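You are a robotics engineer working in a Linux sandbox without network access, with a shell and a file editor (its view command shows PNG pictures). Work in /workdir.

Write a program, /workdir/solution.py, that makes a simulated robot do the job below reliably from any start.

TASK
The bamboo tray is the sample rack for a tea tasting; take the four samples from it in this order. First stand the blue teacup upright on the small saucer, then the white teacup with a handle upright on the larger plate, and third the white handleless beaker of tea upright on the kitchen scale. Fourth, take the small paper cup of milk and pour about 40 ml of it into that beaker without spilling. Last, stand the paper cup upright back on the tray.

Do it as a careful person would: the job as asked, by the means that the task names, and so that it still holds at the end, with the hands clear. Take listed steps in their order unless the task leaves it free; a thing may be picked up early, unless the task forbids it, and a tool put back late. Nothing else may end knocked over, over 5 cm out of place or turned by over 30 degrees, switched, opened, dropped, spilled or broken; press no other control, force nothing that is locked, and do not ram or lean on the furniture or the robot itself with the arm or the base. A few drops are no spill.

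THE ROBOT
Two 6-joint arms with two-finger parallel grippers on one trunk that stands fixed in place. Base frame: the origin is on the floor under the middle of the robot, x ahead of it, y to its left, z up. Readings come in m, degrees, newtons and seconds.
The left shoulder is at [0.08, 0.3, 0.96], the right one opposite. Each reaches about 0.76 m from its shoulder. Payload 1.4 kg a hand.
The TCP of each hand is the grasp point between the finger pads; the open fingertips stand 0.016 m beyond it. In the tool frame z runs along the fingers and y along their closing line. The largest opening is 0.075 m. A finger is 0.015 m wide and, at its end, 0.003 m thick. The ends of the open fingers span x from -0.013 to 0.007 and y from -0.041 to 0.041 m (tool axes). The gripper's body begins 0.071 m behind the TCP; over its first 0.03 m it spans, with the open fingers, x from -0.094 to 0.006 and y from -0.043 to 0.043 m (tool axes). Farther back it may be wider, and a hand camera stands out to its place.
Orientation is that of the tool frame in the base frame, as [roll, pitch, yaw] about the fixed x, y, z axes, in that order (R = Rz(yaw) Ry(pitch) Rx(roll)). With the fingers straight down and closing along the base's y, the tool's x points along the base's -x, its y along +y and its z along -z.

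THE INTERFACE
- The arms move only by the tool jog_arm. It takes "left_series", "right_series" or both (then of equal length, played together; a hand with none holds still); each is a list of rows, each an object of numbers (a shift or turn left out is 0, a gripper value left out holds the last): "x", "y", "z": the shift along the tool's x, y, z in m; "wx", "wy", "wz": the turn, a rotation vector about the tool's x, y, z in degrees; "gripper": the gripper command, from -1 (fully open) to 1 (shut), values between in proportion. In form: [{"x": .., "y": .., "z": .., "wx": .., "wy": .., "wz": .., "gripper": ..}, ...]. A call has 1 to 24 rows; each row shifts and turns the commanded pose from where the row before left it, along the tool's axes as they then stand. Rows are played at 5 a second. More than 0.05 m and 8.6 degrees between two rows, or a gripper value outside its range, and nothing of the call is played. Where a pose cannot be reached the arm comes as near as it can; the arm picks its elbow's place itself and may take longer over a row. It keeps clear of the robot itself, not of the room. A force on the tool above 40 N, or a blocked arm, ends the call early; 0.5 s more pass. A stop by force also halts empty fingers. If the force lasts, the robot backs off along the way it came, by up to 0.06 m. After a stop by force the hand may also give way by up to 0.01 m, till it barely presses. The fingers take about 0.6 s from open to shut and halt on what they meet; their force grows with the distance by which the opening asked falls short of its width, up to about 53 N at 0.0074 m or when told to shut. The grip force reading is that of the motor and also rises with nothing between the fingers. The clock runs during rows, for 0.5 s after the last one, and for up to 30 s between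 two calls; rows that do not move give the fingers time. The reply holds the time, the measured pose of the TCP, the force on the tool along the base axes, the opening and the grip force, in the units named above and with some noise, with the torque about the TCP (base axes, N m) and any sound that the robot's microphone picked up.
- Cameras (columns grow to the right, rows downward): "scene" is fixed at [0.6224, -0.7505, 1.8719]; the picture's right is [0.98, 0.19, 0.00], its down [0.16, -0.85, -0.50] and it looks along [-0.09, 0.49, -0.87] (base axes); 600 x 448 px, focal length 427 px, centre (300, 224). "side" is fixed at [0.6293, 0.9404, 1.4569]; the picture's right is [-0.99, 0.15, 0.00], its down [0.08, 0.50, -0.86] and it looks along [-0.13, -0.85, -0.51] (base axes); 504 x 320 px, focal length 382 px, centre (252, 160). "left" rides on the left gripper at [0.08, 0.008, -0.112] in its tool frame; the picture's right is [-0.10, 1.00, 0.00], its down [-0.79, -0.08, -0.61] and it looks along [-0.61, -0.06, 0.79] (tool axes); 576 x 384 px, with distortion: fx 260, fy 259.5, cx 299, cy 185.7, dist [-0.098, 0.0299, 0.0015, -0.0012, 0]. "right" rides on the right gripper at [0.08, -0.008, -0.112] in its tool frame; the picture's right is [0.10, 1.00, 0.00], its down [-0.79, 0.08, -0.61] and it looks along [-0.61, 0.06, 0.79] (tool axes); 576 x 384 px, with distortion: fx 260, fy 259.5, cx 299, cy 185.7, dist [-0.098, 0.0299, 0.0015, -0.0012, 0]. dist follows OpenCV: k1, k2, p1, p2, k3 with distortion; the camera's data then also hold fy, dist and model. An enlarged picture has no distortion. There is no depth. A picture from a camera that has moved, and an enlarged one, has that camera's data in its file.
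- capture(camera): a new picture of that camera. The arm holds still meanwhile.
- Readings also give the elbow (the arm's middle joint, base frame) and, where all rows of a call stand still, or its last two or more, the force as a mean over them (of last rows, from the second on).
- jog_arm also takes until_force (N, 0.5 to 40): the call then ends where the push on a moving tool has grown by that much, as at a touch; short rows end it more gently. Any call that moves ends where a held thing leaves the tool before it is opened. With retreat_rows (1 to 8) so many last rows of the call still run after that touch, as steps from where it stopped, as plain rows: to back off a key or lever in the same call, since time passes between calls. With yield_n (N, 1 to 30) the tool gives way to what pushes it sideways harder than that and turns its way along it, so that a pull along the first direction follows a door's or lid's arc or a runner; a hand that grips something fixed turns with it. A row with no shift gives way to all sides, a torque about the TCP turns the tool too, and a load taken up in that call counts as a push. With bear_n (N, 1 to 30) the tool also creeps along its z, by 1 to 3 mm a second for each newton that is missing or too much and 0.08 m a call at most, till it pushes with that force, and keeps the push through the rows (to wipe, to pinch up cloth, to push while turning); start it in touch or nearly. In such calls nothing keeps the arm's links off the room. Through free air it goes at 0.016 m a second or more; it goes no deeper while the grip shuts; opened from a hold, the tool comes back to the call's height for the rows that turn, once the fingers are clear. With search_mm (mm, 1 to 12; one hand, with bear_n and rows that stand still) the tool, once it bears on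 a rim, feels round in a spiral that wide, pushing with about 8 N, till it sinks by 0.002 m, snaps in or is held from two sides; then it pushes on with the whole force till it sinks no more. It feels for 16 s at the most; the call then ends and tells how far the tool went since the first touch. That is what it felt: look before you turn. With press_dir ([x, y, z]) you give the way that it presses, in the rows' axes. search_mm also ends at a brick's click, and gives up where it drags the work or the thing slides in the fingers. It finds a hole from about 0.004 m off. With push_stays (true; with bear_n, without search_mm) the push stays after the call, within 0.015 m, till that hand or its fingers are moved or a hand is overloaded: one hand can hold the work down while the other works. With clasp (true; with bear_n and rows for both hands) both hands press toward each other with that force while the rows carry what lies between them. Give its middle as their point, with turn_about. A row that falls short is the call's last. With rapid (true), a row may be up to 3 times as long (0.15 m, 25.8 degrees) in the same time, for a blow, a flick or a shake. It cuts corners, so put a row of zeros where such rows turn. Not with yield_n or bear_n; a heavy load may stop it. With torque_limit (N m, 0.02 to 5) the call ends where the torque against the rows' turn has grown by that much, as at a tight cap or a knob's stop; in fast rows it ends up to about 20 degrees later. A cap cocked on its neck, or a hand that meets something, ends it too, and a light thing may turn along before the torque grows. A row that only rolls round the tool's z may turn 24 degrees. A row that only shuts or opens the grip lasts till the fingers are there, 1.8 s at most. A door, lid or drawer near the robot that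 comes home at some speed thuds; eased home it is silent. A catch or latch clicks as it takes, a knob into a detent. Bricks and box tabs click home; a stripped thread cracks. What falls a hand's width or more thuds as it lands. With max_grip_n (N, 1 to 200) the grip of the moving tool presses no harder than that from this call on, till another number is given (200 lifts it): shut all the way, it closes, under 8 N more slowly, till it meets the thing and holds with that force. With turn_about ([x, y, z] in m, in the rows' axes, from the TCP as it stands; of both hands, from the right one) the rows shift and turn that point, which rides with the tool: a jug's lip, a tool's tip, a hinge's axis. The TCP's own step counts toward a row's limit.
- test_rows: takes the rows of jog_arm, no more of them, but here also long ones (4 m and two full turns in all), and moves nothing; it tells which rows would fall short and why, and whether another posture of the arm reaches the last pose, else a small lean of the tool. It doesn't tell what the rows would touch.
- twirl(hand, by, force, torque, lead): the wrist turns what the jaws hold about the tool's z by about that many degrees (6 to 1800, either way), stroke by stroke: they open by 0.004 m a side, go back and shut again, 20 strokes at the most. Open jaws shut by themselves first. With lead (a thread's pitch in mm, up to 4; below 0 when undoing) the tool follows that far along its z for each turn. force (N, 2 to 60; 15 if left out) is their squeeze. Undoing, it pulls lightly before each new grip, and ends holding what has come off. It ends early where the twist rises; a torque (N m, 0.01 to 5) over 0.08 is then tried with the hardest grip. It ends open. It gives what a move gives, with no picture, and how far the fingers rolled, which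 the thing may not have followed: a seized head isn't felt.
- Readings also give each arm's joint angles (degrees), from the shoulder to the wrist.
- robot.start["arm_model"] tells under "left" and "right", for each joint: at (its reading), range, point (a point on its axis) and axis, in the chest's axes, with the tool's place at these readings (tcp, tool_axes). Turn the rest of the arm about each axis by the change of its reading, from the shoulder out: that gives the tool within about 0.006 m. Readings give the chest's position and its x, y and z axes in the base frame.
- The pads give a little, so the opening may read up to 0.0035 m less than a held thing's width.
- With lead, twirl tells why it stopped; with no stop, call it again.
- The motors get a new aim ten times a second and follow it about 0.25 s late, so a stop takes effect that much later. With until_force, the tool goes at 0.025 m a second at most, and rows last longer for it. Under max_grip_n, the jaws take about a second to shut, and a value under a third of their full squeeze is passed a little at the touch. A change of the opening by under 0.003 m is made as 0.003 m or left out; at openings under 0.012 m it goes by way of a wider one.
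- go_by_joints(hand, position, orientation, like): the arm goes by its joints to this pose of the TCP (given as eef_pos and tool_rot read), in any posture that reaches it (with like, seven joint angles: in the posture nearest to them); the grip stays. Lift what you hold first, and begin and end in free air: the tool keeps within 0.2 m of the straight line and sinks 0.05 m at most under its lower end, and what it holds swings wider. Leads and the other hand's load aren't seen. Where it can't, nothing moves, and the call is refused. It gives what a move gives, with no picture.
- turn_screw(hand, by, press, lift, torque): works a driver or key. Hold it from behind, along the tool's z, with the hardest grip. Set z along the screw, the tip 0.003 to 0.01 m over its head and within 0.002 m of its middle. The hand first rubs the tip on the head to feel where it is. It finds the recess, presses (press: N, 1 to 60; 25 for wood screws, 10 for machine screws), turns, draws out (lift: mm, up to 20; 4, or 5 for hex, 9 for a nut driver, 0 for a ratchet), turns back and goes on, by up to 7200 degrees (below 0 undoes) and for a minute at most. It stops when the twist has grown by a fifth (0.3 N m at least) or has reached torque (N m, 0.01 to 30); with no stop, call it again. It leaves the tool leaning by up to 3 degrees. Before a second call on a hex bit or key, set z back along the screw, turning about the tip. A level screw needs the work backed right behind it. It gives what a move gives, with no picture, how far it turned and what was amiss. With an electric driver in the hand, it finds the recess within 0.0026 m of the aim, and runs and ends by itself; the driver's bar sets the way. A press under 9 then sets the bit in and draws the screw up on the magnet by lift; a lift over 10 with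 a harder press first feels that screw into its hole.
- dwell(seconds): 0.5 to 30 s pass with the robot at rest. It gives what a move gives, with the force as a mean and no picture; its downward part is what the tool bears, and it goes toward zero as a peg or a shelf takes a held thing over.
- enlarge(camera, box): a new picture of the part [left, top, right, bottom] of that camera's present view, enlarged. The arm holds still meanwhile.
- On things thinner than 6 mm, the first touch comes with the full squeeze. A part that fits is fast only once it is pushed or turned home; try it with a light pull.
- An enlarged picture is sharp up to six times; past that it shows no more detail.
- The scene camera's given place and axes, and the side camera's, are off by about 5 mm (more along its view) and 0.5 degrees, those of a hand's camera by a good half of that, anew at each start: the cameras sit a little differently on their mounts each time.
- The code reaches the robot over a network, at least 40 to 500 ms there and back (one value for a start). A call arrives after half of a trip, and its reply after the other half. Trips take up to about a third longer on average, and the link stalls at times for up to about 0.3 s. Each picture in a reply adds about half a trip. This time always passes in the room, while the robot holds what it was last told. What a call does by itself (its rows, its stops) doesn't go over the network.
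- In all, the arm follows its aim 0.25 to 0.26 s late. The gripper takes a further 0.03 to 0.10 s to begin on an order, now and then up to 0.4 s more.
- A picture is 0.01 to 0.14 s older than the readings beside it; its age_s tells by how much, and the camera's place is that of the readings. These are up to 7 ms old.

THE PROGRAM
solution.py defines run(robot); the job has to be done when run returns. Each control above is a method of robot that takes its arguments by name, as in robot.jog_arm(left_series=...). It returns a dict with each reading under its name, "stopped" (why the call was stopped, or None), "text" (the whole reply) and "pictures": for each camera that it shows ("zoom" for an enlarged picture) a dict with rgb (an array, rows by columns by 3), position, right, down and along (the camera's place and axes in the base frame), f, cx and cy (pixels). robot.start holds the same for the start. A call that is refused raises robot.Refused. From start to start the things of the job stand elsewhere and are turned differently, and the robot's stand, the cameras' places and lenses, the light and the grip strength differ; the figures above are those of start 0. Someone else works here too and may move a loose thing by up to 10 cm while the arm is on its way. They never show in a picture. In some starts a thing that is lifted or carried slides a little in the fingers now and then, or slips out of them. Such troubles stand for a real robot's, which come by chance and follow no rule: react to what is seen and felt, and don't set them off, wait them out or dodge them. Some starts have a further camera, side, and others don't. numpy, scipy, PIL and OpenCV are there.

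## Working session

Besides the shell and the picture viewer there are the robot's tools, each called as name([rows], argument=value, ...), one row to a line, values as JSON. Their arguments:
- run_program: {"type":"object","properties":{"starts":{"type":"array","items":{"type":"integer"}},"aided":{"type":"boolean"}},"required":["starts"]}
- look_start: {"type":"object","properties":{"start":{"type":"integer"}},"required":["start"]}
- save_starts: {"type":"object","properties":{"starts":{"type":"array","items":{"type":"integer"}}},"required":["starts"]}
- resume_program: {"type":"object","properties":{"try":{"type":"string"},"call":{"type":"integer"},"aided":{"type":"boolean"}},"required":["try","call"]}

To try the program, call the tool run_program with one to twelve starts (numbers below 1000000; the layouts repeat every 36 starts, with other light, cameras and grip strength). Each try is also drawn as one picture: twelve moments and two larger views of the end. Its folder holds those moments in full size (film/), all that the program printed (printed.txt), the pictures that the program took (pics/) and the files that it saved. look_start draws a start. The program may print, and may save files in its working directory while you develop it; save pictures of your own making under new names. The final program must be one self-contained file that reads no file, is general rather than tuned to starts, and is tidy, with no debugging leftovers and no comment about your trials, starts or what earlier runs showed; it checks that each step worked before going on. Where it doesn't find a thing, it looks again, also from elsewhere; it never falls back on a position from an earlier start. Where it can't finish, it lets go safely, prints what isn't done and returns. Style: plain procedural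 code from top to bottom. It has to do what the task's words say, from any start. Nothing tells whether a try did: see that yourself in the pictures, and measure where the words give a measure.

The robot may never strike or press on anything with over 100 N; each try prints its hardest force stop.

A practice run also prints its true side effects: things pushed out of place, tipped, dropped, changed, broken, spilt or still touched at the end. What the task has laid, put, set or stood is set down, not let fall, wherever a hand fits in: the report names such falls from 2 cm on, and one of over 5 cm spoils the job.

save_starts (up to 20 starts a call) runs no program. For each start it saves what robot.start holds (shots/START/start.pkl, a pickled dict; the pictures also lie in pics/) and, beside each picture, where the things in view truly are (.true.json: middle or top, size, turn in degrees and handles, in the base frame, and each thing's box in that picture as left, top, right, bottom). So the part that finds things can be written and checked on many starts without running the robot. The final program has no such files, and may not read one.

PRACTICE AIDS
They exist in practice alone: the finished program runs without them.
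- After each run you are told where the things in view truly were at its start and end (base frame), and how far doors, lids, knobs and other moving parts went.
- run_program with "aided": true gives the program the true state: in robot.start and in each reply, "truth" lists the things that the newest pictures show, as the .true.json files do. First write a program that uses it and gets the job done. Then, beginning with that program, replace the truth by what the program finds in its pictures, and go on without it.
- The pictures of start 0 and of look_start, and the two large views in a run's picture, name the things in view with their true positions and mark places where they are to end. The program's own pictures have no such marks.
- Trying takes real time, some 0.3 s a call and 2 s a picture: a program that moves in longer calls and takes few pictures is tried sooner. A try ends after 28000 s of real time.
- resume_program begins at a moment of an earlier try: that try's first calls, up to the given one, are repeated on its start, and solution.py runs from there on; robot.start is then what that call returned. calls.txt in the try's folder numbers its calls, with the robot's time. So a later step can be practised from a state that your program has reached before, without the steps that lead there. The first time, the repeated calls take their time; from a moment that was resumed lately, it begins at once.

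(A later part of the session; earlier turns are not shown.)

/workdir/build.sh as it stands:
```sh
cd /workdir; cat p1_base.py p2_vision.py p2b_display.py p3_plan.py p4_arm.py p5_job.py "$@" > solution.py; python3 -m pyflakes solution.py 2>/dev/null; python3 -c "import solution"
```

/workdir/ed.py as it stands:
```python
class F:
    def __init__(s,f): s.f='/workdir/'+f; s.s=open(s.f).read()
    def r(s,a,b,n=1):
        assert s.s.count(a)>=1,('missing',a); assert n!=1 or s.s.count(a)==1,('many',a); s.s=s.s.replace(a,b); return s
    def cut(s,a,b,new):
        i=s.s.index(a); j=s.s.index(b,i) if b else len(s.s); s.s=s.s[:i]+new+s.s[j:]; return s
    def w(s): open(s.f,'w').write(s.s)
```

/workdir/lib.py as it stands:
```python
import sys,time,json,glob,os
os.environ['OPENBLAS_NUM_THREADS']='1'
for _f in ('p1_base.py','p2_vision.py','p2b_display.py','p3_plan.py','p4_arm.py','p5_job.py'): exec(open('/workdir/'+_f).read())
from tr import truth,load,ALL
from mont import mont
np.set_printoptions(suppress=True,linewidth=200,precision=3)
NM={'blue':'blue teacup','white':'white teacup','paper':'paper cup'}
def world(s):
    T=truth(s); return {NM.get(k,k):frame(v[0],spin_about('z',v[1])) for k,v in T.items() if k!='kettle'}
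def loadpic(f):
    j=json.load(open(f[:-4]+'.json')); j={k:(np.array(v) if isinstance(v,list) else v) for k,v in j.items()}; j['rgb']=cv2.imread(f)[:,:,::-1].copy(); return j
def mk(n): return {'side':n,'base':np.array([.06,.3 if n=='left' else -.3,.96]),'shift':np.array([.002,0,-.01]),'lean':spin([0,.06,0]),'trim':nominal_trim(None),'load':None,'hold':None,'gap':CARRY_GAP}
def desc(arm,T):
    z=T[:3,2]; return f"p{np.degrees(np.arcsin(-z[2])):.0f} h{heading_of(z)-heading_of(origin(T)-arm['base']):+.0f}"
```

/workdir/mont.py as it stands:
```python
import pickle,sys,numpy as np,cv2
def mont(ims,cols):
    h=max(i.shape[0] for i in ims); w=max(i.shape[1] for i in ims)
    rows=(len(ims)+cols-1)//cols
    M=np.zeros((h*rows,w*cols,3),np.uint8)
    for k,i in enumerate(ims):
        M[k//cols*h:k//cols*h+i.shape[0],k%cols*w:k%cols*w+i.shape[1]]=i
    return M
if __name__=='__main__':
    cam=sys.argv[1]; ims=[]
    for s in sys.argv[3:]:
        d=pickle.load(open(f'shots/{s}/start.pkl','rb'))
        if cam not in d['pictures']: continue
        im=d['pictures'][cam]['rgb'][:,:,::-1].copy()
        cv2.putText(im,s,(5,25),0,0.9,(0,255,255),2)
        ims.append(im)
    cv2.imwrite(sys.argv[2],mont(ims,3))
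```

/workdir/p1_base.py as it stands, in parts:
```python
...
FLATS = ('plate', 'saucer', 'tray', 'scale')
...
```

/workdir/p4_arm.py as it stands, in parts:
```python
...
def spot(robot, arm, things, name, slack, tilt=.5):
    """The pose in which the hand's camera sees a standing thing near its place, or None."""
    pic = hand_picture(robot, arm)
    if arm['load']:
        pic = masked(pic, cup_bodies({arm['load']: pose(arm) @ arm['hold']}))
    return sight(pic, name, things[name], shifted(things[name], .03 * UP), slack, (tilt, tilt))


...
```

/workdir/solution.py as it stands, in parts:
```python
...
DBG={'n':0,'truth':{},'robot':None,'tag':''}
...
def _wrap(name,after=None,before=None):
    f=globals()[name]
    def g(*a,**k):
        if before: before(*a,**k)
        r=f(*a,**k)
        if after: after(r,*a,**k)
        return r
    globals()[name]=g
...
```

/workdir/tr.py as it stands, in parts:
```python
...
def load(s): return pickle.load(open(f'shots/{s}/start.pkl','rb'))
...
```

```bash
cd /workdir; python3 - <<'E'
from ed import F
F('dbg.py').r("_wrap('make_sure',lambda r,robot,arms,arm,things,name:name in FLATS and spot(robot,arm,things,name,.012,2))\n","").r("s.r=r; s.start=r.start;","s.r=r; s.start=dict(r.start,pictures={k:v for k,v in r.start['pictures'].items() if k!='side' or not DBG.get('noside')});").w()
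E
echo "DBG['noside']=True" > o_noside.py
sh build.sh dbg.py o_noside.py; cat sim.py; cat ov.py; ls runs | tail -12
```

```text
import sys
exec(open('lib.py').read())
class R:
    Refused=KeyError
    def dwell(s,**k): pass
S={}
def setread(arm,T,w=None):
    s=arm['side']; r=dict(arm['reading']); r[s+'_eef_pos']=origin(T)-arm['shift']; r[s+'_tool_rot']=Rotation.from_matrix(axes(T)@arm['lean'].T).as_euler('xyz',degrees=True)
    if w is not None: r[s+'_width']=w
    arm['reading']=r
def play(robot,arm,commands):
    steps=np.linalg.inv([arm['command'],*commands[:-1]])@commands
    assert len(commands)<=24 and np.linalg.norm(origin(steps),axis=1).max()<.05 and np.degrees(np.linalg.norm(turn_of(axes(steps)),axis=1)).max()<8.6,('rows',np.linalg.norm(origin(steps),axis=1).max(),np.degrees(np.linalg.norm(turn_of(axes(steps)),axis=1)).max())
    S['calls']+=1
    for C in commands:
        T=frame(origin(C)+arm['shift'],axes(C)@arm['lean'])
        for _ in range(3):
            A=aim(arm,T,nominal_trim(arm['load'])*(.6 if sys._getframe(2).f_code.co_name=='pick' else 1)); T=frame(origin(T)+origin(C)-origin(A),axes(C)@axes(A).T@axes(T))
        S['trace'].append((arm['side'],arm['load'],T,T@arm['hold'] if arm['load'] else None,joint_room(arm,C),sys._getframe(1).f_code.co_name+'<'+sys._getframe(2).f_code.co_name,clearance(without(S['W'],arm['load'],S['target']),apply(T,HAND[:,:3]),HAND[:,3])))
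        if S['target']: S['room']=min(S['room'],joint_room(arm,C))
        W=without(S['W'],arm['load'],S['target'])
        S['gap']=min(S['gap'],clearance(W,apply(T,HAND[:,:3]),HAND[:,3]))
        if arm['load']:
            c=T@arm['hold']; S['cgap']=min(S['cgap'],clearance(without(W,*FLATS),apply(c,cup_points(arm['load'])))); S['x']=min(S['x'],c[0,3])
            if arm['load']!='paper cup': S['z']=max(S['z'],c[2,3])
    arm['command']=commands[-1]; setread(arm,T)
def grip(robot,arm,o,force=0):
    setread(arm,pose(arm),max(o,.006))
    if o and arm['load']: c=pose(arm)@arm['hold']; S['W'][arm['load']]=frame(origin(c),spin_about('z',heading_of(c[:3,0])))
def survey(robot,arms,things,needed):
    things.update(without(S['W'],*[a['load'] for a in arms])); return []
def lower(robot,arm,tool): move(robot,arm,tool,.04,.002)
def weigh(robot,arm,scale,milk,cams):
    milk['weights'].append(300+max(0,83-milk_kept(milk['tilt'])) if milk['tilt'] else 300); return True
_pick=pick
def pick(robot,arms,things,name,*a):
    S['target']=name; arm=_pick(robot,arms,things,name,*a); z=pose(arm)[:3,2]; S['txt']+=f" {arm['side'][0]}{np.degrees(np.arcsin(-z[2])):.0f}"; return arm
_beside=beside_beaker
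def beside_beaker(robot,arms,arm,things):
    h=_beside(robot,arms,arm,things); hand=pinch_of(arm['hold']); S['txt']+=f" side{np.sign(hand[1,3]):.0f} hid{hides_display(arm,things,pouring(things['beaker'],hand,h,np.array([45.,60,75])),hand).sum()}"; return h
align=in_place=lambda *a:True
check_hold=calibrate_mount=fixed_picture=enlarged=prepared=lambda *a:None
turned_to_handle=lambda pic,things,name:things[name]
def trial(s,change=None):
    r=R(); r.start=load(s)
    if os.environ.get('NOSIDE'): r.start['pictures'].pop('side')
    W=world(s)
    if change: change(W)
    S.update(trace=[],W0=dict(W),W=W,room=1,gap=1,cgap=1,x=1,z=0,target=None,txt='',calls=0,sag=.6); out=[]
    globals()['print']=lambda *a:out.append(' '.join(map(str,a))); t0=time.time()
    try: run(r)
    finally: del globals()['print']
    msgs=list(dict.fromkeys(o for o in out if 'gained' not in o))
    return f"{S['txt'][:34]} room {S['room']*1e3:.0f} gap {S['gap']*1e3:.0f} cgap {S['cgap']*1e3:.0f} x {S['x']*1e3:.0f} z {S['z']*1e3:.0f} calls {S['calls']} {time.time()-t0:.0f}s",msgs
def plot(s):
    im=np.full((440,760,3),255,np.uint8); P=lambda p:(int((.72-p[1])*560),int((.95-p[0])*560))
    cv2.line(im,P([.37,1]),P([.37,-1]),(0,0,0))
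    for n,T in S['W0'].items():
        if n in SLAB: a,b=SLAB[n][:2]; cv2.polylines(im,[np.array([P(p) for p in apply(T,np.array([[a,b,0],[a,-b,0],[-a,-b,0],[-a,b,0]]))])],True,(0,0,0))
        else: cv2.circle(im,P(origin(T)),int(PROFILE[n][-1][0]*560),(0,0,0))
    for side,load,T,c,*_ in S['trace']:
        if load: cv2.circle(im,P(origin(c)),2 if c[2,3]<.955 else 4,[(255,0,0),(0,150,0),(200,0,200),(0,0,255)][CUPS.index(load)],-1)
    for y in(.3,-.3): cv2.circle(im,P([.2,y]),4,(0,0,0),-1)
    cv2.putText(im,str(s),(5,25),0,.8,(0,0,0),2); return im
if __name__=='__main__':
    ims=[]
    for s in [int(a) for a in sys.argv[1:]] or range(20):
        r=trial(s); tr=[t for t in S['trace'] if 'wake' not in t[5]][30:]; a=min(tr,key=lambda t:t[4]); b=min(tr,key=lambda t:t[6]); g={n:clearance({n:T},apply(b[2],HAND[:,:3])[:,None],HAND[:,3,None]) for n,T in without(dict(S['W0'],**{'blue teacup':S['W']['blue teacup']}),b[1]).items()}; n=min(g,key=lambda n:g[n].min()); print(s,*r,a[1],a[5],'|',b[1],n,g[n].argmin()); ims.append(plot(s))
    cv2.imwrite('v/a.png',mont(ims[:6],2))
import sys,glob,cv2
from mont import mont
d=sys.argv[1]; k=float(sys.argv[2]); cols=int(sys.argv[3]); f=sorted(glob.glob(d+'/ov*.jpg'))
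if len(sys.argv)>4: f=[f'{d}/ov{int(i):03d}.jpg' for i in sys.argv[4:]]
cv2.imwrite('v/a.png',mont([cv2.resize(cv2.imread(x),None,fx=k,fy=k,interpolation=cv2.INTER_AREA) for x in f],cols))
013_start13
013_start2
013_start3
013_start6
013_start7
013_start9
014_start10
014_start11
014_start14
014_start15
014_start3
014_start7
```

run_program(starts=[8,9,16,17,18,19], aided=true)

```text
start 8: the program ran to its end; ended at 849 s after 840 calls; force stops 0; side effects: none; picture: runs/015_start8/film.png
truly, at the start (base frame, m): teacup middle [0.45, 0.028, 0.947], turned -90.0 degrees; saucer middle [0.397, -0.224, 0.918], turned -146.0 degrees; teacup middle [0.6, 0.028, 0.947], turned -90.0 degrees; side plate middle [0.713, -0.254, 0.92], turned 81.0 degrees; china beaker middle [0.6, 0.21, 0.955], turned 90.0 degrees; kitchen scale middle [0.432, 0.513, 0.919], turned 2.0 degrees; small paper cup middle [0.45, 0.21, 0.965], turned 90.0 degrees; bamboo tray middle [0.53, 0.12, 0.918], turned 90.0 degrees; kitchen scale tare button middle [0.491, 0.429, 0.929], slid to -0.0 (shut 0.0, open 0.002); kettle switch middle [0.551, -0.667, 0.948], turned to 0.0 degrees (shut 0.0, open 14.0); top supply unit drawer middle [0.575, -0.58, 0.779], slid to 0.0 (shut 0.0, open 0.475); kettle lid middle [0.649, -0.615, 1.125], turned to -0.0 degrees (shut 0.0, open 82.0); kettle middle [0.648, -0.643, 1.024], turned -90.0 degrees
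truly, at the end (base frame, m): teacup middle [0.396, -0.235, 0.945], turned -107.0 degrees; saucer middle [0.397, -0.224, 0.918], turned -146.0 degrees; teacup middle [0.699, -0.263, 0.947], turned -110.0 degrees; side plate middle [0.713, -0.254, 0.92], turned 81.0 degrees; china beaker middle [0.442, 0.535, 0.967], turned 145.0 degrees; kitchen scale middle [0.432, 0.513, 0.919], turned 2.0 degrees; small paper cup middle [0.513, 0.128, 0.965], turned 64.0 degrees; bamboo tray middle [0.53, 0.12, 0.918], turned 90.0 degrees; kitchen scale tare button middle [0.491, 0.429, 0.929], slid to -0.0 (shut 0.0, open 0.002); kettle switch middle [0.551, -0.667, 0.948], turned to 0.0 degrees (shut 0.0, open 14.0); kettle lid middle [0.649, -0.615, 1.125], turned to -0.0 degrees (shut 0.0, open 82.0); kettle middle [0.648, -0.643, 1.024], turned -90.0 degrees; kettle base middle [0.648, -0.612, 0.921], turned -90.0 degrees
truly, parts that move: kitchen scale tare button slides from 0 (shut) to 2 (open) mm: -0 at the start, -0 to -0 on the way, -0 at the end; kettle switch turns from 0 (shut) to 14 (open) degrees: 0 at the start, 0 to 0 on the way, 0 at the end; top supply unit drawer slides from 0 (shut) to 475 (open) mm: 0 at the start, 0 to 0 on the way, 0 at the end; kettle lid turns from 0 (shut) to 82 (open) degrees: -0 at the start, -0 to -0 on the way, -0 at the end
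The scale gained 43 g of milk.
[840] END real 1495 blue [3 1 4] t0 white[-10   3   6] t0 beake[10 22 18] t0 paper[-17   8   6] t0

start 9: the program ran to its end; ended at 914 s after 859 calls; force stops 0; side effects: none; picture: runs/015_start9/film.png
truly, at the start (base frame, m): teacup middle [0.5, 0.028, 0.947], turned -90.0 degrees; saucer middle [0.474, -0.248, 0.918], turned -75.0 degrees; teacup middle [0.65, 0.028, 0.947], turned -90.0 degrees; side plate middle [0.696, -0.232, 0.92], turned -105.0 degrees; china beaker middle [0.65, 0.21, 0.955], turned 90.0 degrees; kitchen scale middle [0.499, 0.449, 0.919], turned 14.0 degrees; small paper cup middle [0.5, 0.21, 0.965], turned 90.0 degrees; bamboo tray middle [0.58, 0.12, 0.918], turned 90.0 degrees; kitchen scale tare button middle [0.574, 0.38, 0.929], slid to -0.0 (shut 0.0, open 0.002); left crockery cupboard door middle [0.427, 0.404, 0.51], turned to 0.0 degrees (shut 0.0, open 108.0); top supply unit drawer middle [0.625, -0.58, 0.779], slid to 0.0 (shut 0.0, open 0.475)
truly, at the end (base frame, m): teacup middle [0.471, -0.258, 0.945], turned -99.0 degrees; saucer middle [0.474, -0.248, 0.918], turned -75.0 degrees; teacup middle [0.694, -0.227, 0.947], turned -122.0 degrees; side plate middle [0.696, -0.232, 0.92], turned -105.0 degrees; china beaker middle [0.496, 0.467, 0.967], turned 126.0 degrees; kitchen scale middle [0.499, 0.449, 0.919], turned 14.0 degrees; small paper cup middle [0.59, 0.134, 0.965], turned 77.0 degrees; bamboo tray middle [0.58, 0.12, 0.918], turned 90.0 degrees; kitchen scale tare button middle [0.574, 0.38, 0.929], slid to -0.0 (shut 0.0, open 0.002); kettle switch middle [0.601, -0.667, 0.948], turned to 0.0 degrees (shut 0.0, open 14.0)
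truly, parts that move: kitchen scale tare button slides from 0 (shut) to 2 (open) mm: -0 at the start, -0 to -0 on the way, -0 at the end; left crockery cupboard door turns from 0 (shut) to 108 (open) degrees: 0 at the start, 0 to 0 on the way, 0 at the end; top supply unit drawer slides from 0 (shut) to 475 (open) mm: 0 at the start, 0 to 0 on the way, 0 at the end; kettle lid turns from 0 (shut) to 82 (open) degrees: -0 at the start, -0 to -0 on the way, -0 at the end; kettle switch turns from 0 (shut) to 14 (open) degrees: 0 at the start, 0 to 0 on the way, 0 at the end
[36]   TRUTH MOVED blue teacup [ 6  4 -4]
The scale gained 40 g of milk.
[859] END real 1605 blue [-1  3  4] t0 white[ 5 16  6] t0 beake[-3 18 18] t0 paper[10 14  6] t0

start 16: the program ran to its end; ended at 499 s after 446 calls; force stops 0; side effects: none; picture: runs/015_start16/film.png
truly, at the start (base frame, m): teacup middle [0.45, -0.022, 0.947], turned -90.0 degrees; saucer middle [0.423, -0.191, 0.918], turned 89.0 degrees; teacup middle [0.6, -0.022, 0.947], turned -90.0 degrees; side plate middle [0.666, -0.356, 0.92], turned 78.0 degrees; china beaker middle [0.6, 0.16, 0.955], turned 90.0 degrees; kitchen scale middle [0.651, 0.403, 0.919], turned -116.0 degrees; small paper cup middle [0.45, 0.16, 0.965], turned 90.0 degrees; bamboo tray middle [0.53, 0.07, 0.918], turned 90.0 degrees; kitchen scale tare button middle [0.55, 0.392, 0.929], slid to -0.0 (shut 0.0, open 0.002)
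truly, at the end (base frame, m): teacup middle [0.428, -0.203, 0.945], turned -84.0 degrees; saucer middle [0.423, -0.191, 0.918], turned 89.0 degrees; teacup middle [0.672, -0.373, 0.947], turned -95.0 degrees; side plate middle [0.666, -0.356, 0.92], turned 78.0 degrees; china beaker middle [0.651, 0.384, 0.967], turned 129.0 degrees; kitchen scale middle [0.651, 0.403, 0.919], turned -116.0 degrees; small paper cup middle [0.531, 0.064, 0.965], turned 85.0 degrees; bamboo tray middle [0.53, 0.07, 0.918], turned 90.0 degrees; kitchen scale tare button middle [0.55, 0.392, 0.929], slid to -0.0 (shut 0.0, open 0.002); kettle switch middle [0.551, -0.717, 0.948], turned to 0.0 degrees (shut 0.0, open 14.0); kettle lid middle [0.649, -0.665, 1.125], turned to -0.0 degrees (shut 0.0, open 82.0)
truly, parts that move: kitchen scale tare button slides from 0 (shut) to 2 (open) mm: -0 at the start, -0 to -0 on the way, -0 at the end; kettle lid turns from 0 (shut) to 82 (open) degrees: -0 at the start, -0 to -0 on the way, -0 at the end; kettle switch turns from 0 (shut) to 14 (open) degrees: 0 at the start, 0 to 0 on the way, 0 at the end
[37]   TRUTH MOVED blue teacup [ 7  2 -4]
The scale gained 41 g of milk.
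[446] END real 845 blue [4 1 4] t0 white[ 7 -4  6] t0 beake[  0 -19  18] t0 paper[ 1 -6  6] t0

start 17: the program ran to its end; ended at 125 s after 105 calls; force stops 0; side effects: none; picture: runs/015_start17/film.png
truly, at the start (base frame, m): teacup middle [0.45, -0.072, 0.947], turned -90.0 degrees; saucer middle [0.443, -0.308, 0.918], turned 83.0 degrees; teacup middle [0.6, -0.072, 0.947], turned -90.0 degrees; side plate middle [0.718, -0.378, 0.92], turned 99.0 degrees; china beaker middle [0.6, 0.11, 0.955], turned 90.0 degrees; kitchen scale middle [0.465, 0.43, 0.919], turned 72.0 degrees; small paper cup middle [0.45, 0.11, 0.965], turned 90.0 degrees; bamboo tray middle [0.53, 0.02, 0.918], turned 90.0 degrees; kitchen scale tare button middle [0.564, 0.455, 0.929], slid to -0.0 (shut 0.0, open 0.002); kettle switch middle [0.551, -0.767, 0.948], turned to 0.0 degrees (shut 0.0, open 14.0)
truly, at the end (base frame, m): teacup middle [0.45, -0.072, 0.947], turned -90.0 degrees; saucer middle [0.443, -0.308, 0.918], turned 83.0 degrees; teacup middle [0.6, -0.072, 0.947], turned -90.0 degrees; side plate middle [0.718, -0.378, 0.92], turned 99.0 degrees; china beaker middle [0.6, 0.11, 0.955], turned 90.0 degrees; kitchen scale middle [0.465, 0.43, 0.919], turned 72.0 degrees; small paper cup middle [0.45, 0.11, 0.965], turned 90.0 degrees; bamboo tray middle [0.53, 0.02, 0.918], turned 90.0 degrees; kitchen scale tare button middle [0.564, 0.455, 0.929], slid to -0.0 (shut 0.0, open 0.002)
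truly, parts that move: kitchen scale tare button slides from 0 (shut) to 2 (open) mm: -0 at the start, -0 to -0 on the way, -0 at the end; kettle switch turns from 0 (shut) to 14 (open) degrees: 0 at the start, 0 to 0 on the way, 0 at the end
Interrupted: there is no way to take the blue teacup to the saucer.
Interrupted: there is no way to take the blue teacup to the saucer.
Interrupted: there is no way to take the blue teacup to the saucer.
Interrupted: there is no way to take the blue teacup to the saucer.
Interrupted: there is no way to take the blue teacup to the saucer.
Interrupted: there is no way to take the blue teacup to the saucer.
Interrupted: there is no way to take the blue teacup to the saucer.
Interrupted: there is no way to take the blue teacup to the saucer.
Interrupted: there is no way to take the blue teacup to the saucer.
Interrupted: there is no way to take the blue teacup to the saucer.
Interrupted: there is no way to take the blue teacup to the saucer.
The scale gained 0 g of milk.
Not done: the blue teacup is not in its place on the saucer.
Not done: the white teacup is not in its place on the plate.
Not done: the beaker is not in its place on the scale.
Not done: the paper cup is not in its place on the tray.
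Not done: the beaker has less than 40 ml of milk.
[105] END real 165 blue [  7 249   6] t0 white[-118  319    6] t0 beake[ 135 -320    6] t0 paper[-80  90   6] t0

start 18: the program ran to its end; ended at 505 s after 395 calls; force stops 0; side effects: none; picture: runs/015_start18/film.png
truly, at the start (base frame, m): teacup middle [0.45, -0.072, 0.947], turned -90.0 degrees; saucer middle [0.4, -0.251, 0.918], turned 164.0 degrees; teacup middle [0.6, -0.072, 0.947], turned -90.0 degrees; side plate middle [0.714, -0.372, 0.92], turned -111.0 degrees; china beaker middle [0.6, 0.11, 0.955], turned 90.0 degrees; kitchen scale middle [0.57, 0.42, 0.919], turned -100.0 degrees; small paper cup middle [0.45, 0.11, 0.965], turned 90.0 degrees; bamboo tray middle [0.53, 0.02, 0.918], turned 90.0 degrees; kitchen scale tare button middle [0.476, 0.381, 0.929], slid to -0.0 (shut 0.0, open 0.002); kettle switch middle [0.551, -0.767, 0.948], turned to 0.0 degrees (shut 0.0, open 14.0)
truly, at the end (base frame, m): teacup middle [0.398, -0.262, 0.945], turned -100.0 degrees; saucer middle [0.4, -0.251, 0.918], turned 164.0 degrees; teacup middle [0.703, -0.374, 0.947], turned -103.0 degrees; side plate middle [0.714, -0.372, 0.92], turned -111.0 degrees; china beaker middle [0.593, 0.404, 0.967], turned 122.0 degrees; kitchen scale middle [0.57, 0.42, 0.919], turned -100.0 degrees; small paper cup middle [0.532, 0.022, 0.965], turned 83.0 degrees; bamboo tray middle [0.53, 0.02, 0.918], turned 90.0 degrees; kitchen scale tare button middle [0.476, 0.381, 0.929], slid to -0.0 (shut 0.0, open 0.002)
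truly, parts that move: kitchen scale tare button slides from 0 (shut) to 2 (open) mm: -0 at the start, -0 to -0 on the way, -0 at the end; kettle switch turns from 0 (shut) to 14 (open) degrees: 0 at the start, 0 to 0 on the way, 0 at the end; kettle lid turns from 0 (shut) to 82 (open) degrees: -0 at the start, -0 to -0 on the way, -0 at the end
The scale gained 44 g of milk.
[395] END real 867 blue [0 2 4] t0 white[-8 11  6] t0 beake[ 23 -16  18] t0 paper[2 2 6] t0

start 19: the program ran to its end; ended at 450 s after 424 calls; force stops 0; side effects: none; picture: runs/015_start19/film.png
truly, at the start (base frame, m): teacup middle [0.45, -0.022, 0.947], turned -90.0 degrees; saucer middle [0.395, -0.211, 0.918], turned -169.0 degrees; teacup middle [0.6, -0.022, 0.947], turned -90.0 degrees; side plate middle [0.623, -0.283, 0.92], turned 94.0 degrees; china beaker middle [0.6, 0.16, 0.955], turned 90.0 degrees; kitchen scale middle [0.508, 0.519, 0.919], turned -105.0 degrees; small paper cup middle [0.45, 0.16, 0.965], turned 90.0 degrees; bamboo tray middle [0.53, 0.07, 0.918], turned 90.0 degrees; kitchen scale tare button middle [0.411, 0.488, 0.929], slid to -0.0 (shut 0.0, open 0.002); kettle switch middle [0.551, -0.717, 0.948], turned to 0.0 degrees (shut 0.0, open 14.0)
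truly, at the end (base frame, m): teacup middle [0.397, -0.219, 0.945], turned -94.0 degrees; saucer middle [0.395, -0.211, 0.918], turned -169.0 degrees; teacup middle [0.623, -0.285, 0.947], turned -109.0 degrees; side plate middle [0.623, -0.283, 0.92], turned 94.0 degrees; china beaker middle [0.527, 0.504, 0.967], turned 135.0 degrees; kitchen scale middle [0.508, 0.519, 0.919], turned -105.0 degrees; small paper cup middle [0.544, 0.082, 0.965], turned 82.0 degrees; bamboo tray middle [0.53, 0.07, 0.918], turned 90.0 degrees; kitchen scale tare button middle [0.411, 0.488, 0.929], slid to -0.0 (shut 0.0, open 0.002); kettle switch middle [0.551, -0.717, 0.948], turned to 0.0 degrees (shut 0.0, open 14.0); kettle lid middle [0.649, -0.665, 1.125], turned to -0.0 degrees (shut 0.0, open 82.0); kettle middle [0.648, -0.693, 1.024], turned -90.0 degrees; kettle base middle [0.648, -0.662, 0.921], turned -90.0 degrees
truly, parts that move: kitchen scale tare button slides from 0 (shut) to 2 (open) mm: -0 at the start, -0 to -0 on the way, -0 at the end; kettle switch turns from 0 (shut) to 14 (open) degrees: 0 at the start, 0 to 0 on the way, 0 at the end; kettle lid turns from 0 (shut) to 82 (open) degrees: -0 at the start, -0 to -0 on the way, -0 at the end
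The scale gained 41 g of milk.
[424] END real 837 blue [3 5 4] t0 white[ 4 10  6] t0 beake[ 19 -15  18] t0 paper[14 12  6] t0
```

```bash
cd /workdir; head -12 runs/015_start17/log.txt; python3 ov.py runs/015_start17 .8 2 1 2; python3 sim.py 17
```

```text
[4 7s] mount [-4  2  6]
[12 21s] mount [-2 -1  2]
[17 28s] survey ov1 lost [] blue [374 327] beake[1 4] white[1 4] paper[2 3] plate[3 4] sauce[5 1] tray[2 1] scale[ 2 -3]
[17 28s] PICK blue teacup
[18 28s] handle ov2 -132 -90.0
[25 41s] survey ov3 lost [] blue [374 327] beake[1 4] white[1 4] paper[2 3] plate[3 4] sauce[5 1] tray[2 1] scale[ 2 -3]
[25 41s] PICK blue teacup
[26 41s] handle ov4 -132 -90.0
[33 50s] survey ov5 lost [] blue [374 326] beake[1 4] white[1 4] paper[2 3] plate[3 4] sauce[5 1] tray[2 1] scale[ 2 -3]
[33 50s] PICK blue teacup
[34 50s] handle ov6 -66 -90.0
[41 58s] survey ov7 lost [] blue [374 327] beake[1 4] white[1 4] paper[2 3] plate[3 4] sauce[5 1] tray[2 1] scale[ 2 -3]
17  r45 r33 l46 l45 side-1 hid0 room 22 gap 22 cgap 17 x 437 z 938 calls 196 5s [] white teacup move<carry | white teacup plate 0
```

View /workdir/runs/015_start17/ov001.jpg

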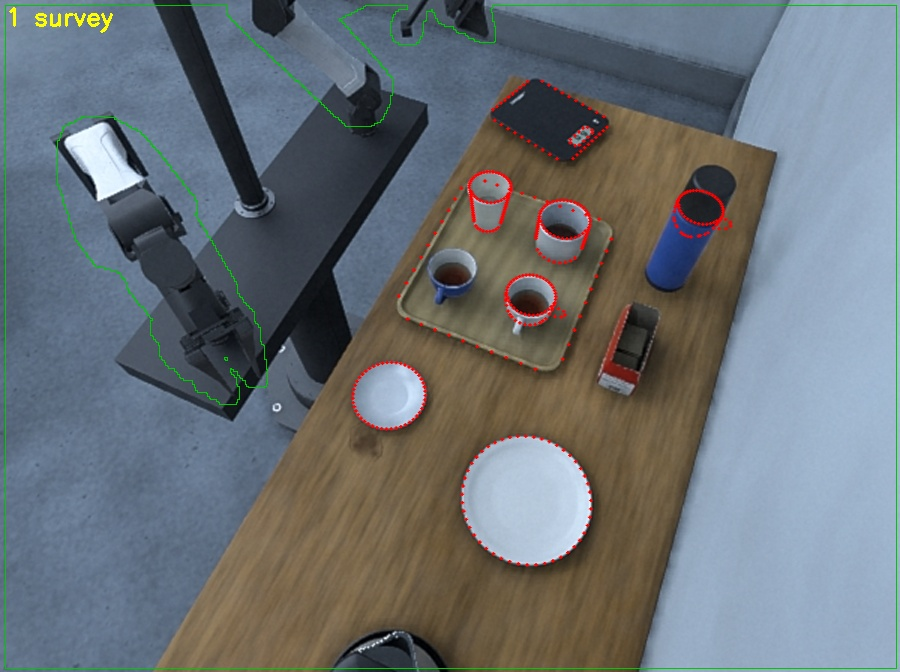

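```bash
cd /workdir; cat tdet.py; cat tr.py; ls runs/015_start17/pics | head
```

```text
from lib import *
import lib
cam=sys.argv[1]; starts=[int(a) for a in sys.argv[2:]] or ALL
LOG=[]
_r=refine; _s=search
def refine(*a):
    r=_r(*a); LOG[-1]+=[r[1],r[2],r[0]]; return r
def search(pic,name,*a):
    r=_s(pic,name,*a); LOG.append([name,r[1]]); return r
lib.refine=refine; lib.search=search
good={};bad={}
for s in starts:
    st=load(s); W=world(s)
    if cam not in st['pictures']: continue
    arms=[]
    for side in('left','right'):
        a=mk(side); a['reading']=st; arms.append(a)
    pic=masked(prepared(st['pictures'][cam]),[b for a in arms for b in arm_bodies(a)]); th={}; LOG.clear()
    lost=recognise(pic,th,THINGS)
    wrong=[n for n in th if apart(th[n],W[n])>.04]
    if lost or wrong: print(s,'lost',lost,'wrong',wrong)
    for name,sc,q,seen,T in LOG:
        m=sc+q-.45-(.2 if name=='tray' else .4)*seen; d=apart(T,W[name])
        if seen>.35 and d>.05 and min(apart(T,W[n]) for n in W if n in THINGS and (n in CUPS)==(name in CUPS))>.03: bad.setdefault(name,[]).append((round(m,2),round(q,2),s))
    for name in th:
        c=[(round(sc+q-.45-(.2 if name=='tray' else .4)*seen,2),round(q,2),s) for n,sc,q,seen,T in LOG if n==name and apart(T,W[name])<.035]
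        if c: good.setdefault(name,[]).append(max(c))
f=lambda L:' '.join(f'{m}/{q}({s})' for m,q,s in L)
for n in THINGS: print(n[:5],'good',f(sorted(good.get(n,[]))[:3]),'| bad',f(sorted(bad.get(n,[]))[::-1][:3]))
import json,glob,pickle,numpy as np
def truth(s):
    o={}
    for f in sorted(glob.glob(f'shots/{s}/pics/*.true.json'),key=lambda f:'scene' not in f):
        for t in json.load(open(f))['things']:
            if 'foot_top_z' not in t: continue
            c=np.array(t['centre'][:2]+[t['foot_top_z'][0]]); k=t['name']
            if k=='teacup':
                a=np.radians(t['yaw']); c[:2]-=.013*np.array([np.cos(a),np.sin(a)])
                k=('cup',round(c[0],2))
            o.setdefault(k,(c,t['yaw']))
    cups=sorted([k for k in o if isinstance(k,tuple)])
    o['blue']=o.pop(cups[0]); o['white']=o.pop(cups[1])
    for a,b in(('side plate','plate'),('china beaker','beaker'),('kitchen scale','scale'),('small paper cup','paper'),('bamboo tray','tray')): o[b]=o.pop(a)
    return o
def load(s): return pickle.load(open(f'shots/{s}/start.pkl','rb'))
ALL=list(range(20))+list(range(36,56))
if __name__=='__main__':
    for s in range(20):
        T=truth(s); print(s,*[f"{k} {T[k][0][0]:.3f},{T[k][0][1]:.3f}" for k in('tray','saucer','plate','scale')],T['scale'][1], [k for k in T if k not in('tray','saucer','plate','scale','blue','white','beaker','paper')])
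    for s in ALL:
        d=load(s); p=d['pictures']['scene']; print(s,np.round(p['position'],2),round(p['f']),p['rgb'].shape,np.round(d['left_eef_pos'],2),np.round(d['right_eef_pos'],2),round(d['chest position'][2],3))
000_left.json
000_left.png
000_right.json
000_right.png
000_scene.json
000_scene.png
000_side.json
000_side.png
005_left.json
005_left.png
```

save_starts(starts=[72,73,74,75,76,77,78,79,80,81,82,83,84,85,86,87,88,89,90,91])

```text
shots/72: start.pkl, pics/000_scene.true.json, pics/000_right.true.json, pics/000_left.true.json, pics/000_side.true.json
shots/73: start.pkl, pics/000_scene.true.json, pics/000_right.true.json, pics/000_left.true.json, pics/000_side.true.json
shots/74: start.pkl, pics/000_scene.true.json, pics/000_right.true.json, pics/000_left.true.json, pics/000_side.true.json
shots/75: start.pkl, pics/000_scene.true.json, pics/000_right.true.json, pics/000_left.true.json, pics/000_side.true.json
shots/76: start.pkl, pics/000_scene.true.json, pics/000_right.true.json, pics/000_left.true.json, pics/000_side.true.json
shots/77: start.pkl, pics/000_scene.true.json, pics/000_right.true.json, pics/000_left.true.json, pics/000_side.true.json
shots/78: start.pkl, pics/000_scene.true.json, pics/000_right.true.json, pics/000_left.true.json, pics/000_side.true.json
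shots/79: start.pkl, pics/000_scene.true.json, pics/000_right.true.json, pics/000_left.true.json, pics/000_side.true.json
shots/80: start.pkl, pics/000_scene.true.json, pics/000_right.true.json, pics/000_left.true.json, pics/000_side.true.json
shots/81: start.pkl, pics/000_scene.true.json, pics/000_right.true.json, pics/000_left.true.json, pics/000_side.true.json
shots/82: start.pkl, pics/000_scene.true.json, pics/000_right.true.json, pics/000_left.true.json, pics/000_side.true.json
shots/83: start.pkl, pics/000_scene.true.json, pics/000_right.true.json, pics/000_left.true.json, pics/000_side.true.json
shots/84: start.pkl, pics/000_scene.true.json, pics/000_right.true.json, pics/000_left.true.json, pics/000_side.true.json
shots/85: start.pkl, pics/000_scene.true.json, pics/000_right.true.json, pics/000_left.true.json, pics/000_side.true.json
shots/86: start.pkl, pics/000_scene.true.json, pics/000_right.true.json, pics/000_left.true.json, pics/000_side.true.json
shots/87: start.pkl, pics/000_scene.true.json, pics/000_right.true.json, pics/000_left.true.json, pics/000_side.true.json
shots/88: start.pkl, pics/000_scene.true.json, pics/000_right.true.json, pics/000_left.true.json, pics/000_side.true.json
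shots/89: start.pkl, pics/000_scene.true.json, pics/000_right.true.json, pics/000_left.true.json, pics/000_side.true.json
shots/90: start.pkl, pics/000_scene.true.json, pics/000_right.true.json, pics/000_left.true.json, pics/000_side.true.json
shots/91: start.pkl, pics/000_scene.true.json, pics/000_right.true.json, pics/000_left.true.json, pics/000_side.true.json
```

save_starts(starts=[108,109,110,111,112,113,114,115,116,117,118,119,120,121,122,123,124,125,126,127])

```text
shots/108: start.pkl, pics/000_scene.true.json, pics/000_right.true.json, pics/000_left.true.json, pics/000_side.true.json
shots/109: start.pkl, pics/000_scene.true.json, pics/000_right.true.json, pics/000_left.true.json, pics/000_side.true.json
shots/110: start.pkl, pics/000_scene.true.json, pics/000_right.true.json, pics/000_left.true.json, pics/000_side.true.json
shots/111: start.pkl, pics/000_scene.true.json, pics/000_right.true.json, pics/000_left.true.json, pics/000_side.true.json
shots/112: start.pkl, pics/000_scene.true.json, pics/000_right.true.json, pics/000_left.true.json, pics/000_side.true.json
shots/113: start.pkl, pics/000_scene.true.json, pics/000_right.true.json, pics/000_left.true.json, pics/000_side.true.json
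shots/114: start.pkl, pics/000_scene.true.json, pics/000_right.true.json, pics/000_left.true.json, pics/000_side.true.json
shots/115: start.pkl, pics/000_scene.true.json, pics/000_right.true.json, pics/000_left.true.json, pics/000_side.true.json
shots/116: start.pkl, pics/000_scene.true.json, pics/000_right.true.json, pics/000_left.true.json, pics/000_side.true.json
shots/117: start.pkl, pics/000_scene.true.json, pics/000_right.true.json, pics/000_left.true.json, pics/000_side.true.json
shots/118: start.pkl, pics/000_scene.true.json, pics/000_right.true.json, pics/000_left.true.json, pics/000_side.true.json
shots/119: start.pkl, pics/000_scene.true.json, pics/000_right.true.json, pics/000_left.true.json, pics/000_side.true.json
shots/120: start.pkl, pics/000_scene.true.json, pics/000_right.true.json, pics/000_left.true.json, pics/000_side.true.json
shots/121: start.pkl, pics/000_scene.true.json, pics/000_right.true.json, pics/000_left.true.json, pics/000_side.true.json
shots/122: start.pkl, pics/000_scene.true.json, pics/000_right.true.json, pics/000_left.true.json, pics/000_side.true.json
shots/123: start.pkl, pics/000_scene.true.json, pics/000_right.true.json, pics/000_left.true.json, pics/000_side.true.json
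shots/124: start.pkl, pics/000_scene.true.json, pics/000_right.true.json, pics/000_left.true.json, pics/000_side.true.json
shots/125: start.pkl, pics/000_scene.true.json, pics/000_right.true.json, pics/000_left.true.json, pics/000_side.true.json
shots/126: start.pkl, pics/000_scene.true.json, pics/000_right.true.json, pics/000_left.true.json, pics/000_side.true.json
shots/127: start.pkl, pics/000_scene.true.json, pics/000_right.true.json, pics/000_left.true.json, pics/000_side.true.json
```

save_starts(starts=[144,145,146,147,148,149,150,151,152,153,154,155,156,157,158,159,160,161,162,163])

```text
shots/144: start.pkl, pics/000_scene.true.json, pics/000_right.true.json, pics/000_left.true.json, pics/000_side.true.json
shots/145: start.pkl, pics/000_scene.true.json, pics/000_right.true.json, pics/000_left.true.json, pics/000_side.true.json
shots/146: start.pkl, pics/000_scene.true.json, pics/000_right.true.json, pics/000_left.true.json, pics/000_side.true.json
shots/147: start.pkl, pics/000_scene.true.json, pics/000_right.true.json, pics/000_left.true.json, pics/000_side.true.json
shots/148: start.pkl, pics/000_scene.true.json, pics/000_right.true.json, pics/000_left.true.json, pics/000_side.true.json
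shots/149: start.pkl, pics/000_scene.true.json, pics/000_right.true.json, pics/000_left.true.json, pics/000_side.true.json
shots/150: start.pkl, pics/000_scene.true.json, pics/000_right.true.json, pics/000_left.true.json, pics/000_side.true.json
shots/151: start.pkl, pics/000_scene.true.json, pics/000_right.true.json, pics/000_left.true.json, pics/000_side.true.json
shots/152: start.pkl, pics/000_scene.true.json, pics/000_right.true.json, pics/000_left.true.json, pics/000_side.true.json
shots/153: start.pkl, pics/000_scene.true.json, pics/000_right.true.json, pics/000_left.true.json, pics/000_side.true.json
shots/154: start.pkl, pics/000_scene.true.json, pics/000_right.true.json, pics/000_left.true.json, pics/000_side.true.json
shots/155: start.pkl, pics/000_scene.true.json, pics/000_right.true.json, pics/000_left.true.json, pics/000_side.true.json
shots/156: start.pkl, pics/000_scene.true.json, pics/000_right.true.json, pics/000_left.true.json, pics/000_side.true.json
shots/157: start.pkl, pics/000_scene.true.json, pics/000_right.true.json, pics/000_left.true.json, pics/000_side.true.json
shots/158: start.pkl, pics/000_scene.true.json, pics/000_right.true.json, pics/000_left.true.json, pics/000_side.true.json
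shots/159: start.pkl, pics/000_scene.true.json, pics/000_right.true.json, pics/000_left.true.json, pics/000_side.true.json
shots/160: start.pkl, pics/000_scene.true.json, pics/000_right.true.json, pics/000_left.true.json, pics/000_side.true.json
shots/161: start.pkl, pics/000_scene.true.json, pics/000_right.true.json, pics/000_left.true.json, pics/000_side.true.json
shots/162: start.pkl, pics/000_scene.true.json, pics/000_right.true.json, pics/000_left.true.json, pics/000_side.true.json
shots/163: start.pkl, pics/000_scene.true.json, pics/000_right.true.json, pics/000_left.true.json, pics/000_side.true.json
```

```bash
cd /workdir
sed -i 's/^ALL=.*/ALL=[s+36*k for k in range(5) for s in range(20)]/' tr.py
(python3 tdet.py scene $(seq 72 91) $(seq 108 117) > /tmp/a.txt 2>&1 &  python3 tdet.py scene $(seq 118 127) $(seq 144 163) > /tmp/b.txt 2>&1; wait); cat /tmp/a.txt /tmp/b.txt
python3 - <<'E'
from lib import *
ims=[]
for s in [72+i for i in range(20)]:
    im=load(s)['pictures']['scene']['rgb'][:,:,::-1].copy(); im=cv2.resize(im,(360,269),interpolation=cv2.INTER_AREA); cv2.putText(im,str(s),(5,20),0,.7,(0,255,255),2); ims.append(im)
cv2.imwrite('v/a.png',mont(ims,5))
E
```

```text
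74 lost [] wrong ['blue teacup']
76 lost [] wrong ['blue teacup']
79 lost [] wrong ['blue teacup']
80 lost [] wrong ['blue teacup']
87 lost [] wrong ['blue teacup']
112 lost [] wrong ['blue teacup']
115 lost [] wrong ['blue teacup']
116 lost ['blue teacup'] wrong []
blue  good 1.04/0.83(91) 1.09/0.79(88) 1.12/0.8(81) | bad 0.87/0.69(115) 0.84/0.67(84) 0.83/0.71(82)
beake good 1.14/0.79(108) 1.15/0.78(81) 1.24/0.88(90) | bad 0.85/0.58(111) 0.77/0.55(73) 0.66/0.53(75)
white good 1.16/0.8(112) 1.19/0.81(79) 1.19/0.9(108) | bad 1.12/0.85(116) 1.12/0.8(74) 1.11/0.81(115)
paper good 1.02/0.75(117) 1.05/0.71(72) 1.05/0.71(115) | bad 0.7/0.64(110) 0.7/0.47(116) 0.66/0.58(75)
plate good 1.11/0.65(116) 1.36/0.94(117) 1.43/1.0(108) | bad 0.57/0.48(80) 0.23/0.32(79) 0.18/0.33(82)
sauce good 1.25/0.85(117) 1.25/1.0(87) 1.26/0.9(116) | bad 0.67/0.65(112) 0.62/0.61(115) 0.61/0.62(79)
tray good 1.25/0.96(72) 1.25/1.0(85) 1.29/0.97(111) | bad 1.08/0.85(76) 0.86/0.65(91) 0.85/0.67(81)
scale good 1.24/0.94(86) 1.27/1.0(82) 1.34/1.0(117) | bad 0.88/0.72(116) 0.84/0.68(110) 0.84/0.66(116)
145 lost [] wrong ['blue teacup']
blue  good 0.97/0.73(146) 0.99/0.71(156) 1.01/0.73(147) | bad 0.84/0.73(163) 0.82/0.73(163) 0.82/0.73(123)
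beake good 1.16/0.79(125) 1.21/0.86(161) 1.22/0.88(146) | bad 0.79/0.54(145) 0.74/0.62(147) 0.71/0.57(118)
white good 1.14/0.83(150) 1.19/0.89(147) 1.2/0.87(161) | bad 1.11/0.81(119) 1.06/0.78(155) 1.03/0.8(161)
paper good 0.95/0.61(120) 1.0/0.81(156) 1.07/0.78(126) | bad 0.66/0.47(122) 0.64/0.42(118) 0.63/0.59(147)
plate good 1.11/0.69(122) 1.14/0.73(147) 1.25/0.9(156) | bad 0.48/0.48(147) 0.45/0.46(145) 0.4/0.35(151)
sauce good 1.18/0.94(145) 1.18/1.0(160) 1.27/0.97(147) | bad 0.63/0.65(163) 0.61/0.5(153) 0.54/0.58(126)
tray good 1.19/0.9(127) 1.2/0.97(126) 1.3/0.91(118) | bad 1.25/0.94(144) 0.92/0.7(147) 0.91/0.69(161)
scale good 1.25/0.92(120) 1.25/0.96(150) 1.25/0.96(156) | bad 0.69/0.62(124) 0.58/0.47(124) 0.53/0.65(150)
```

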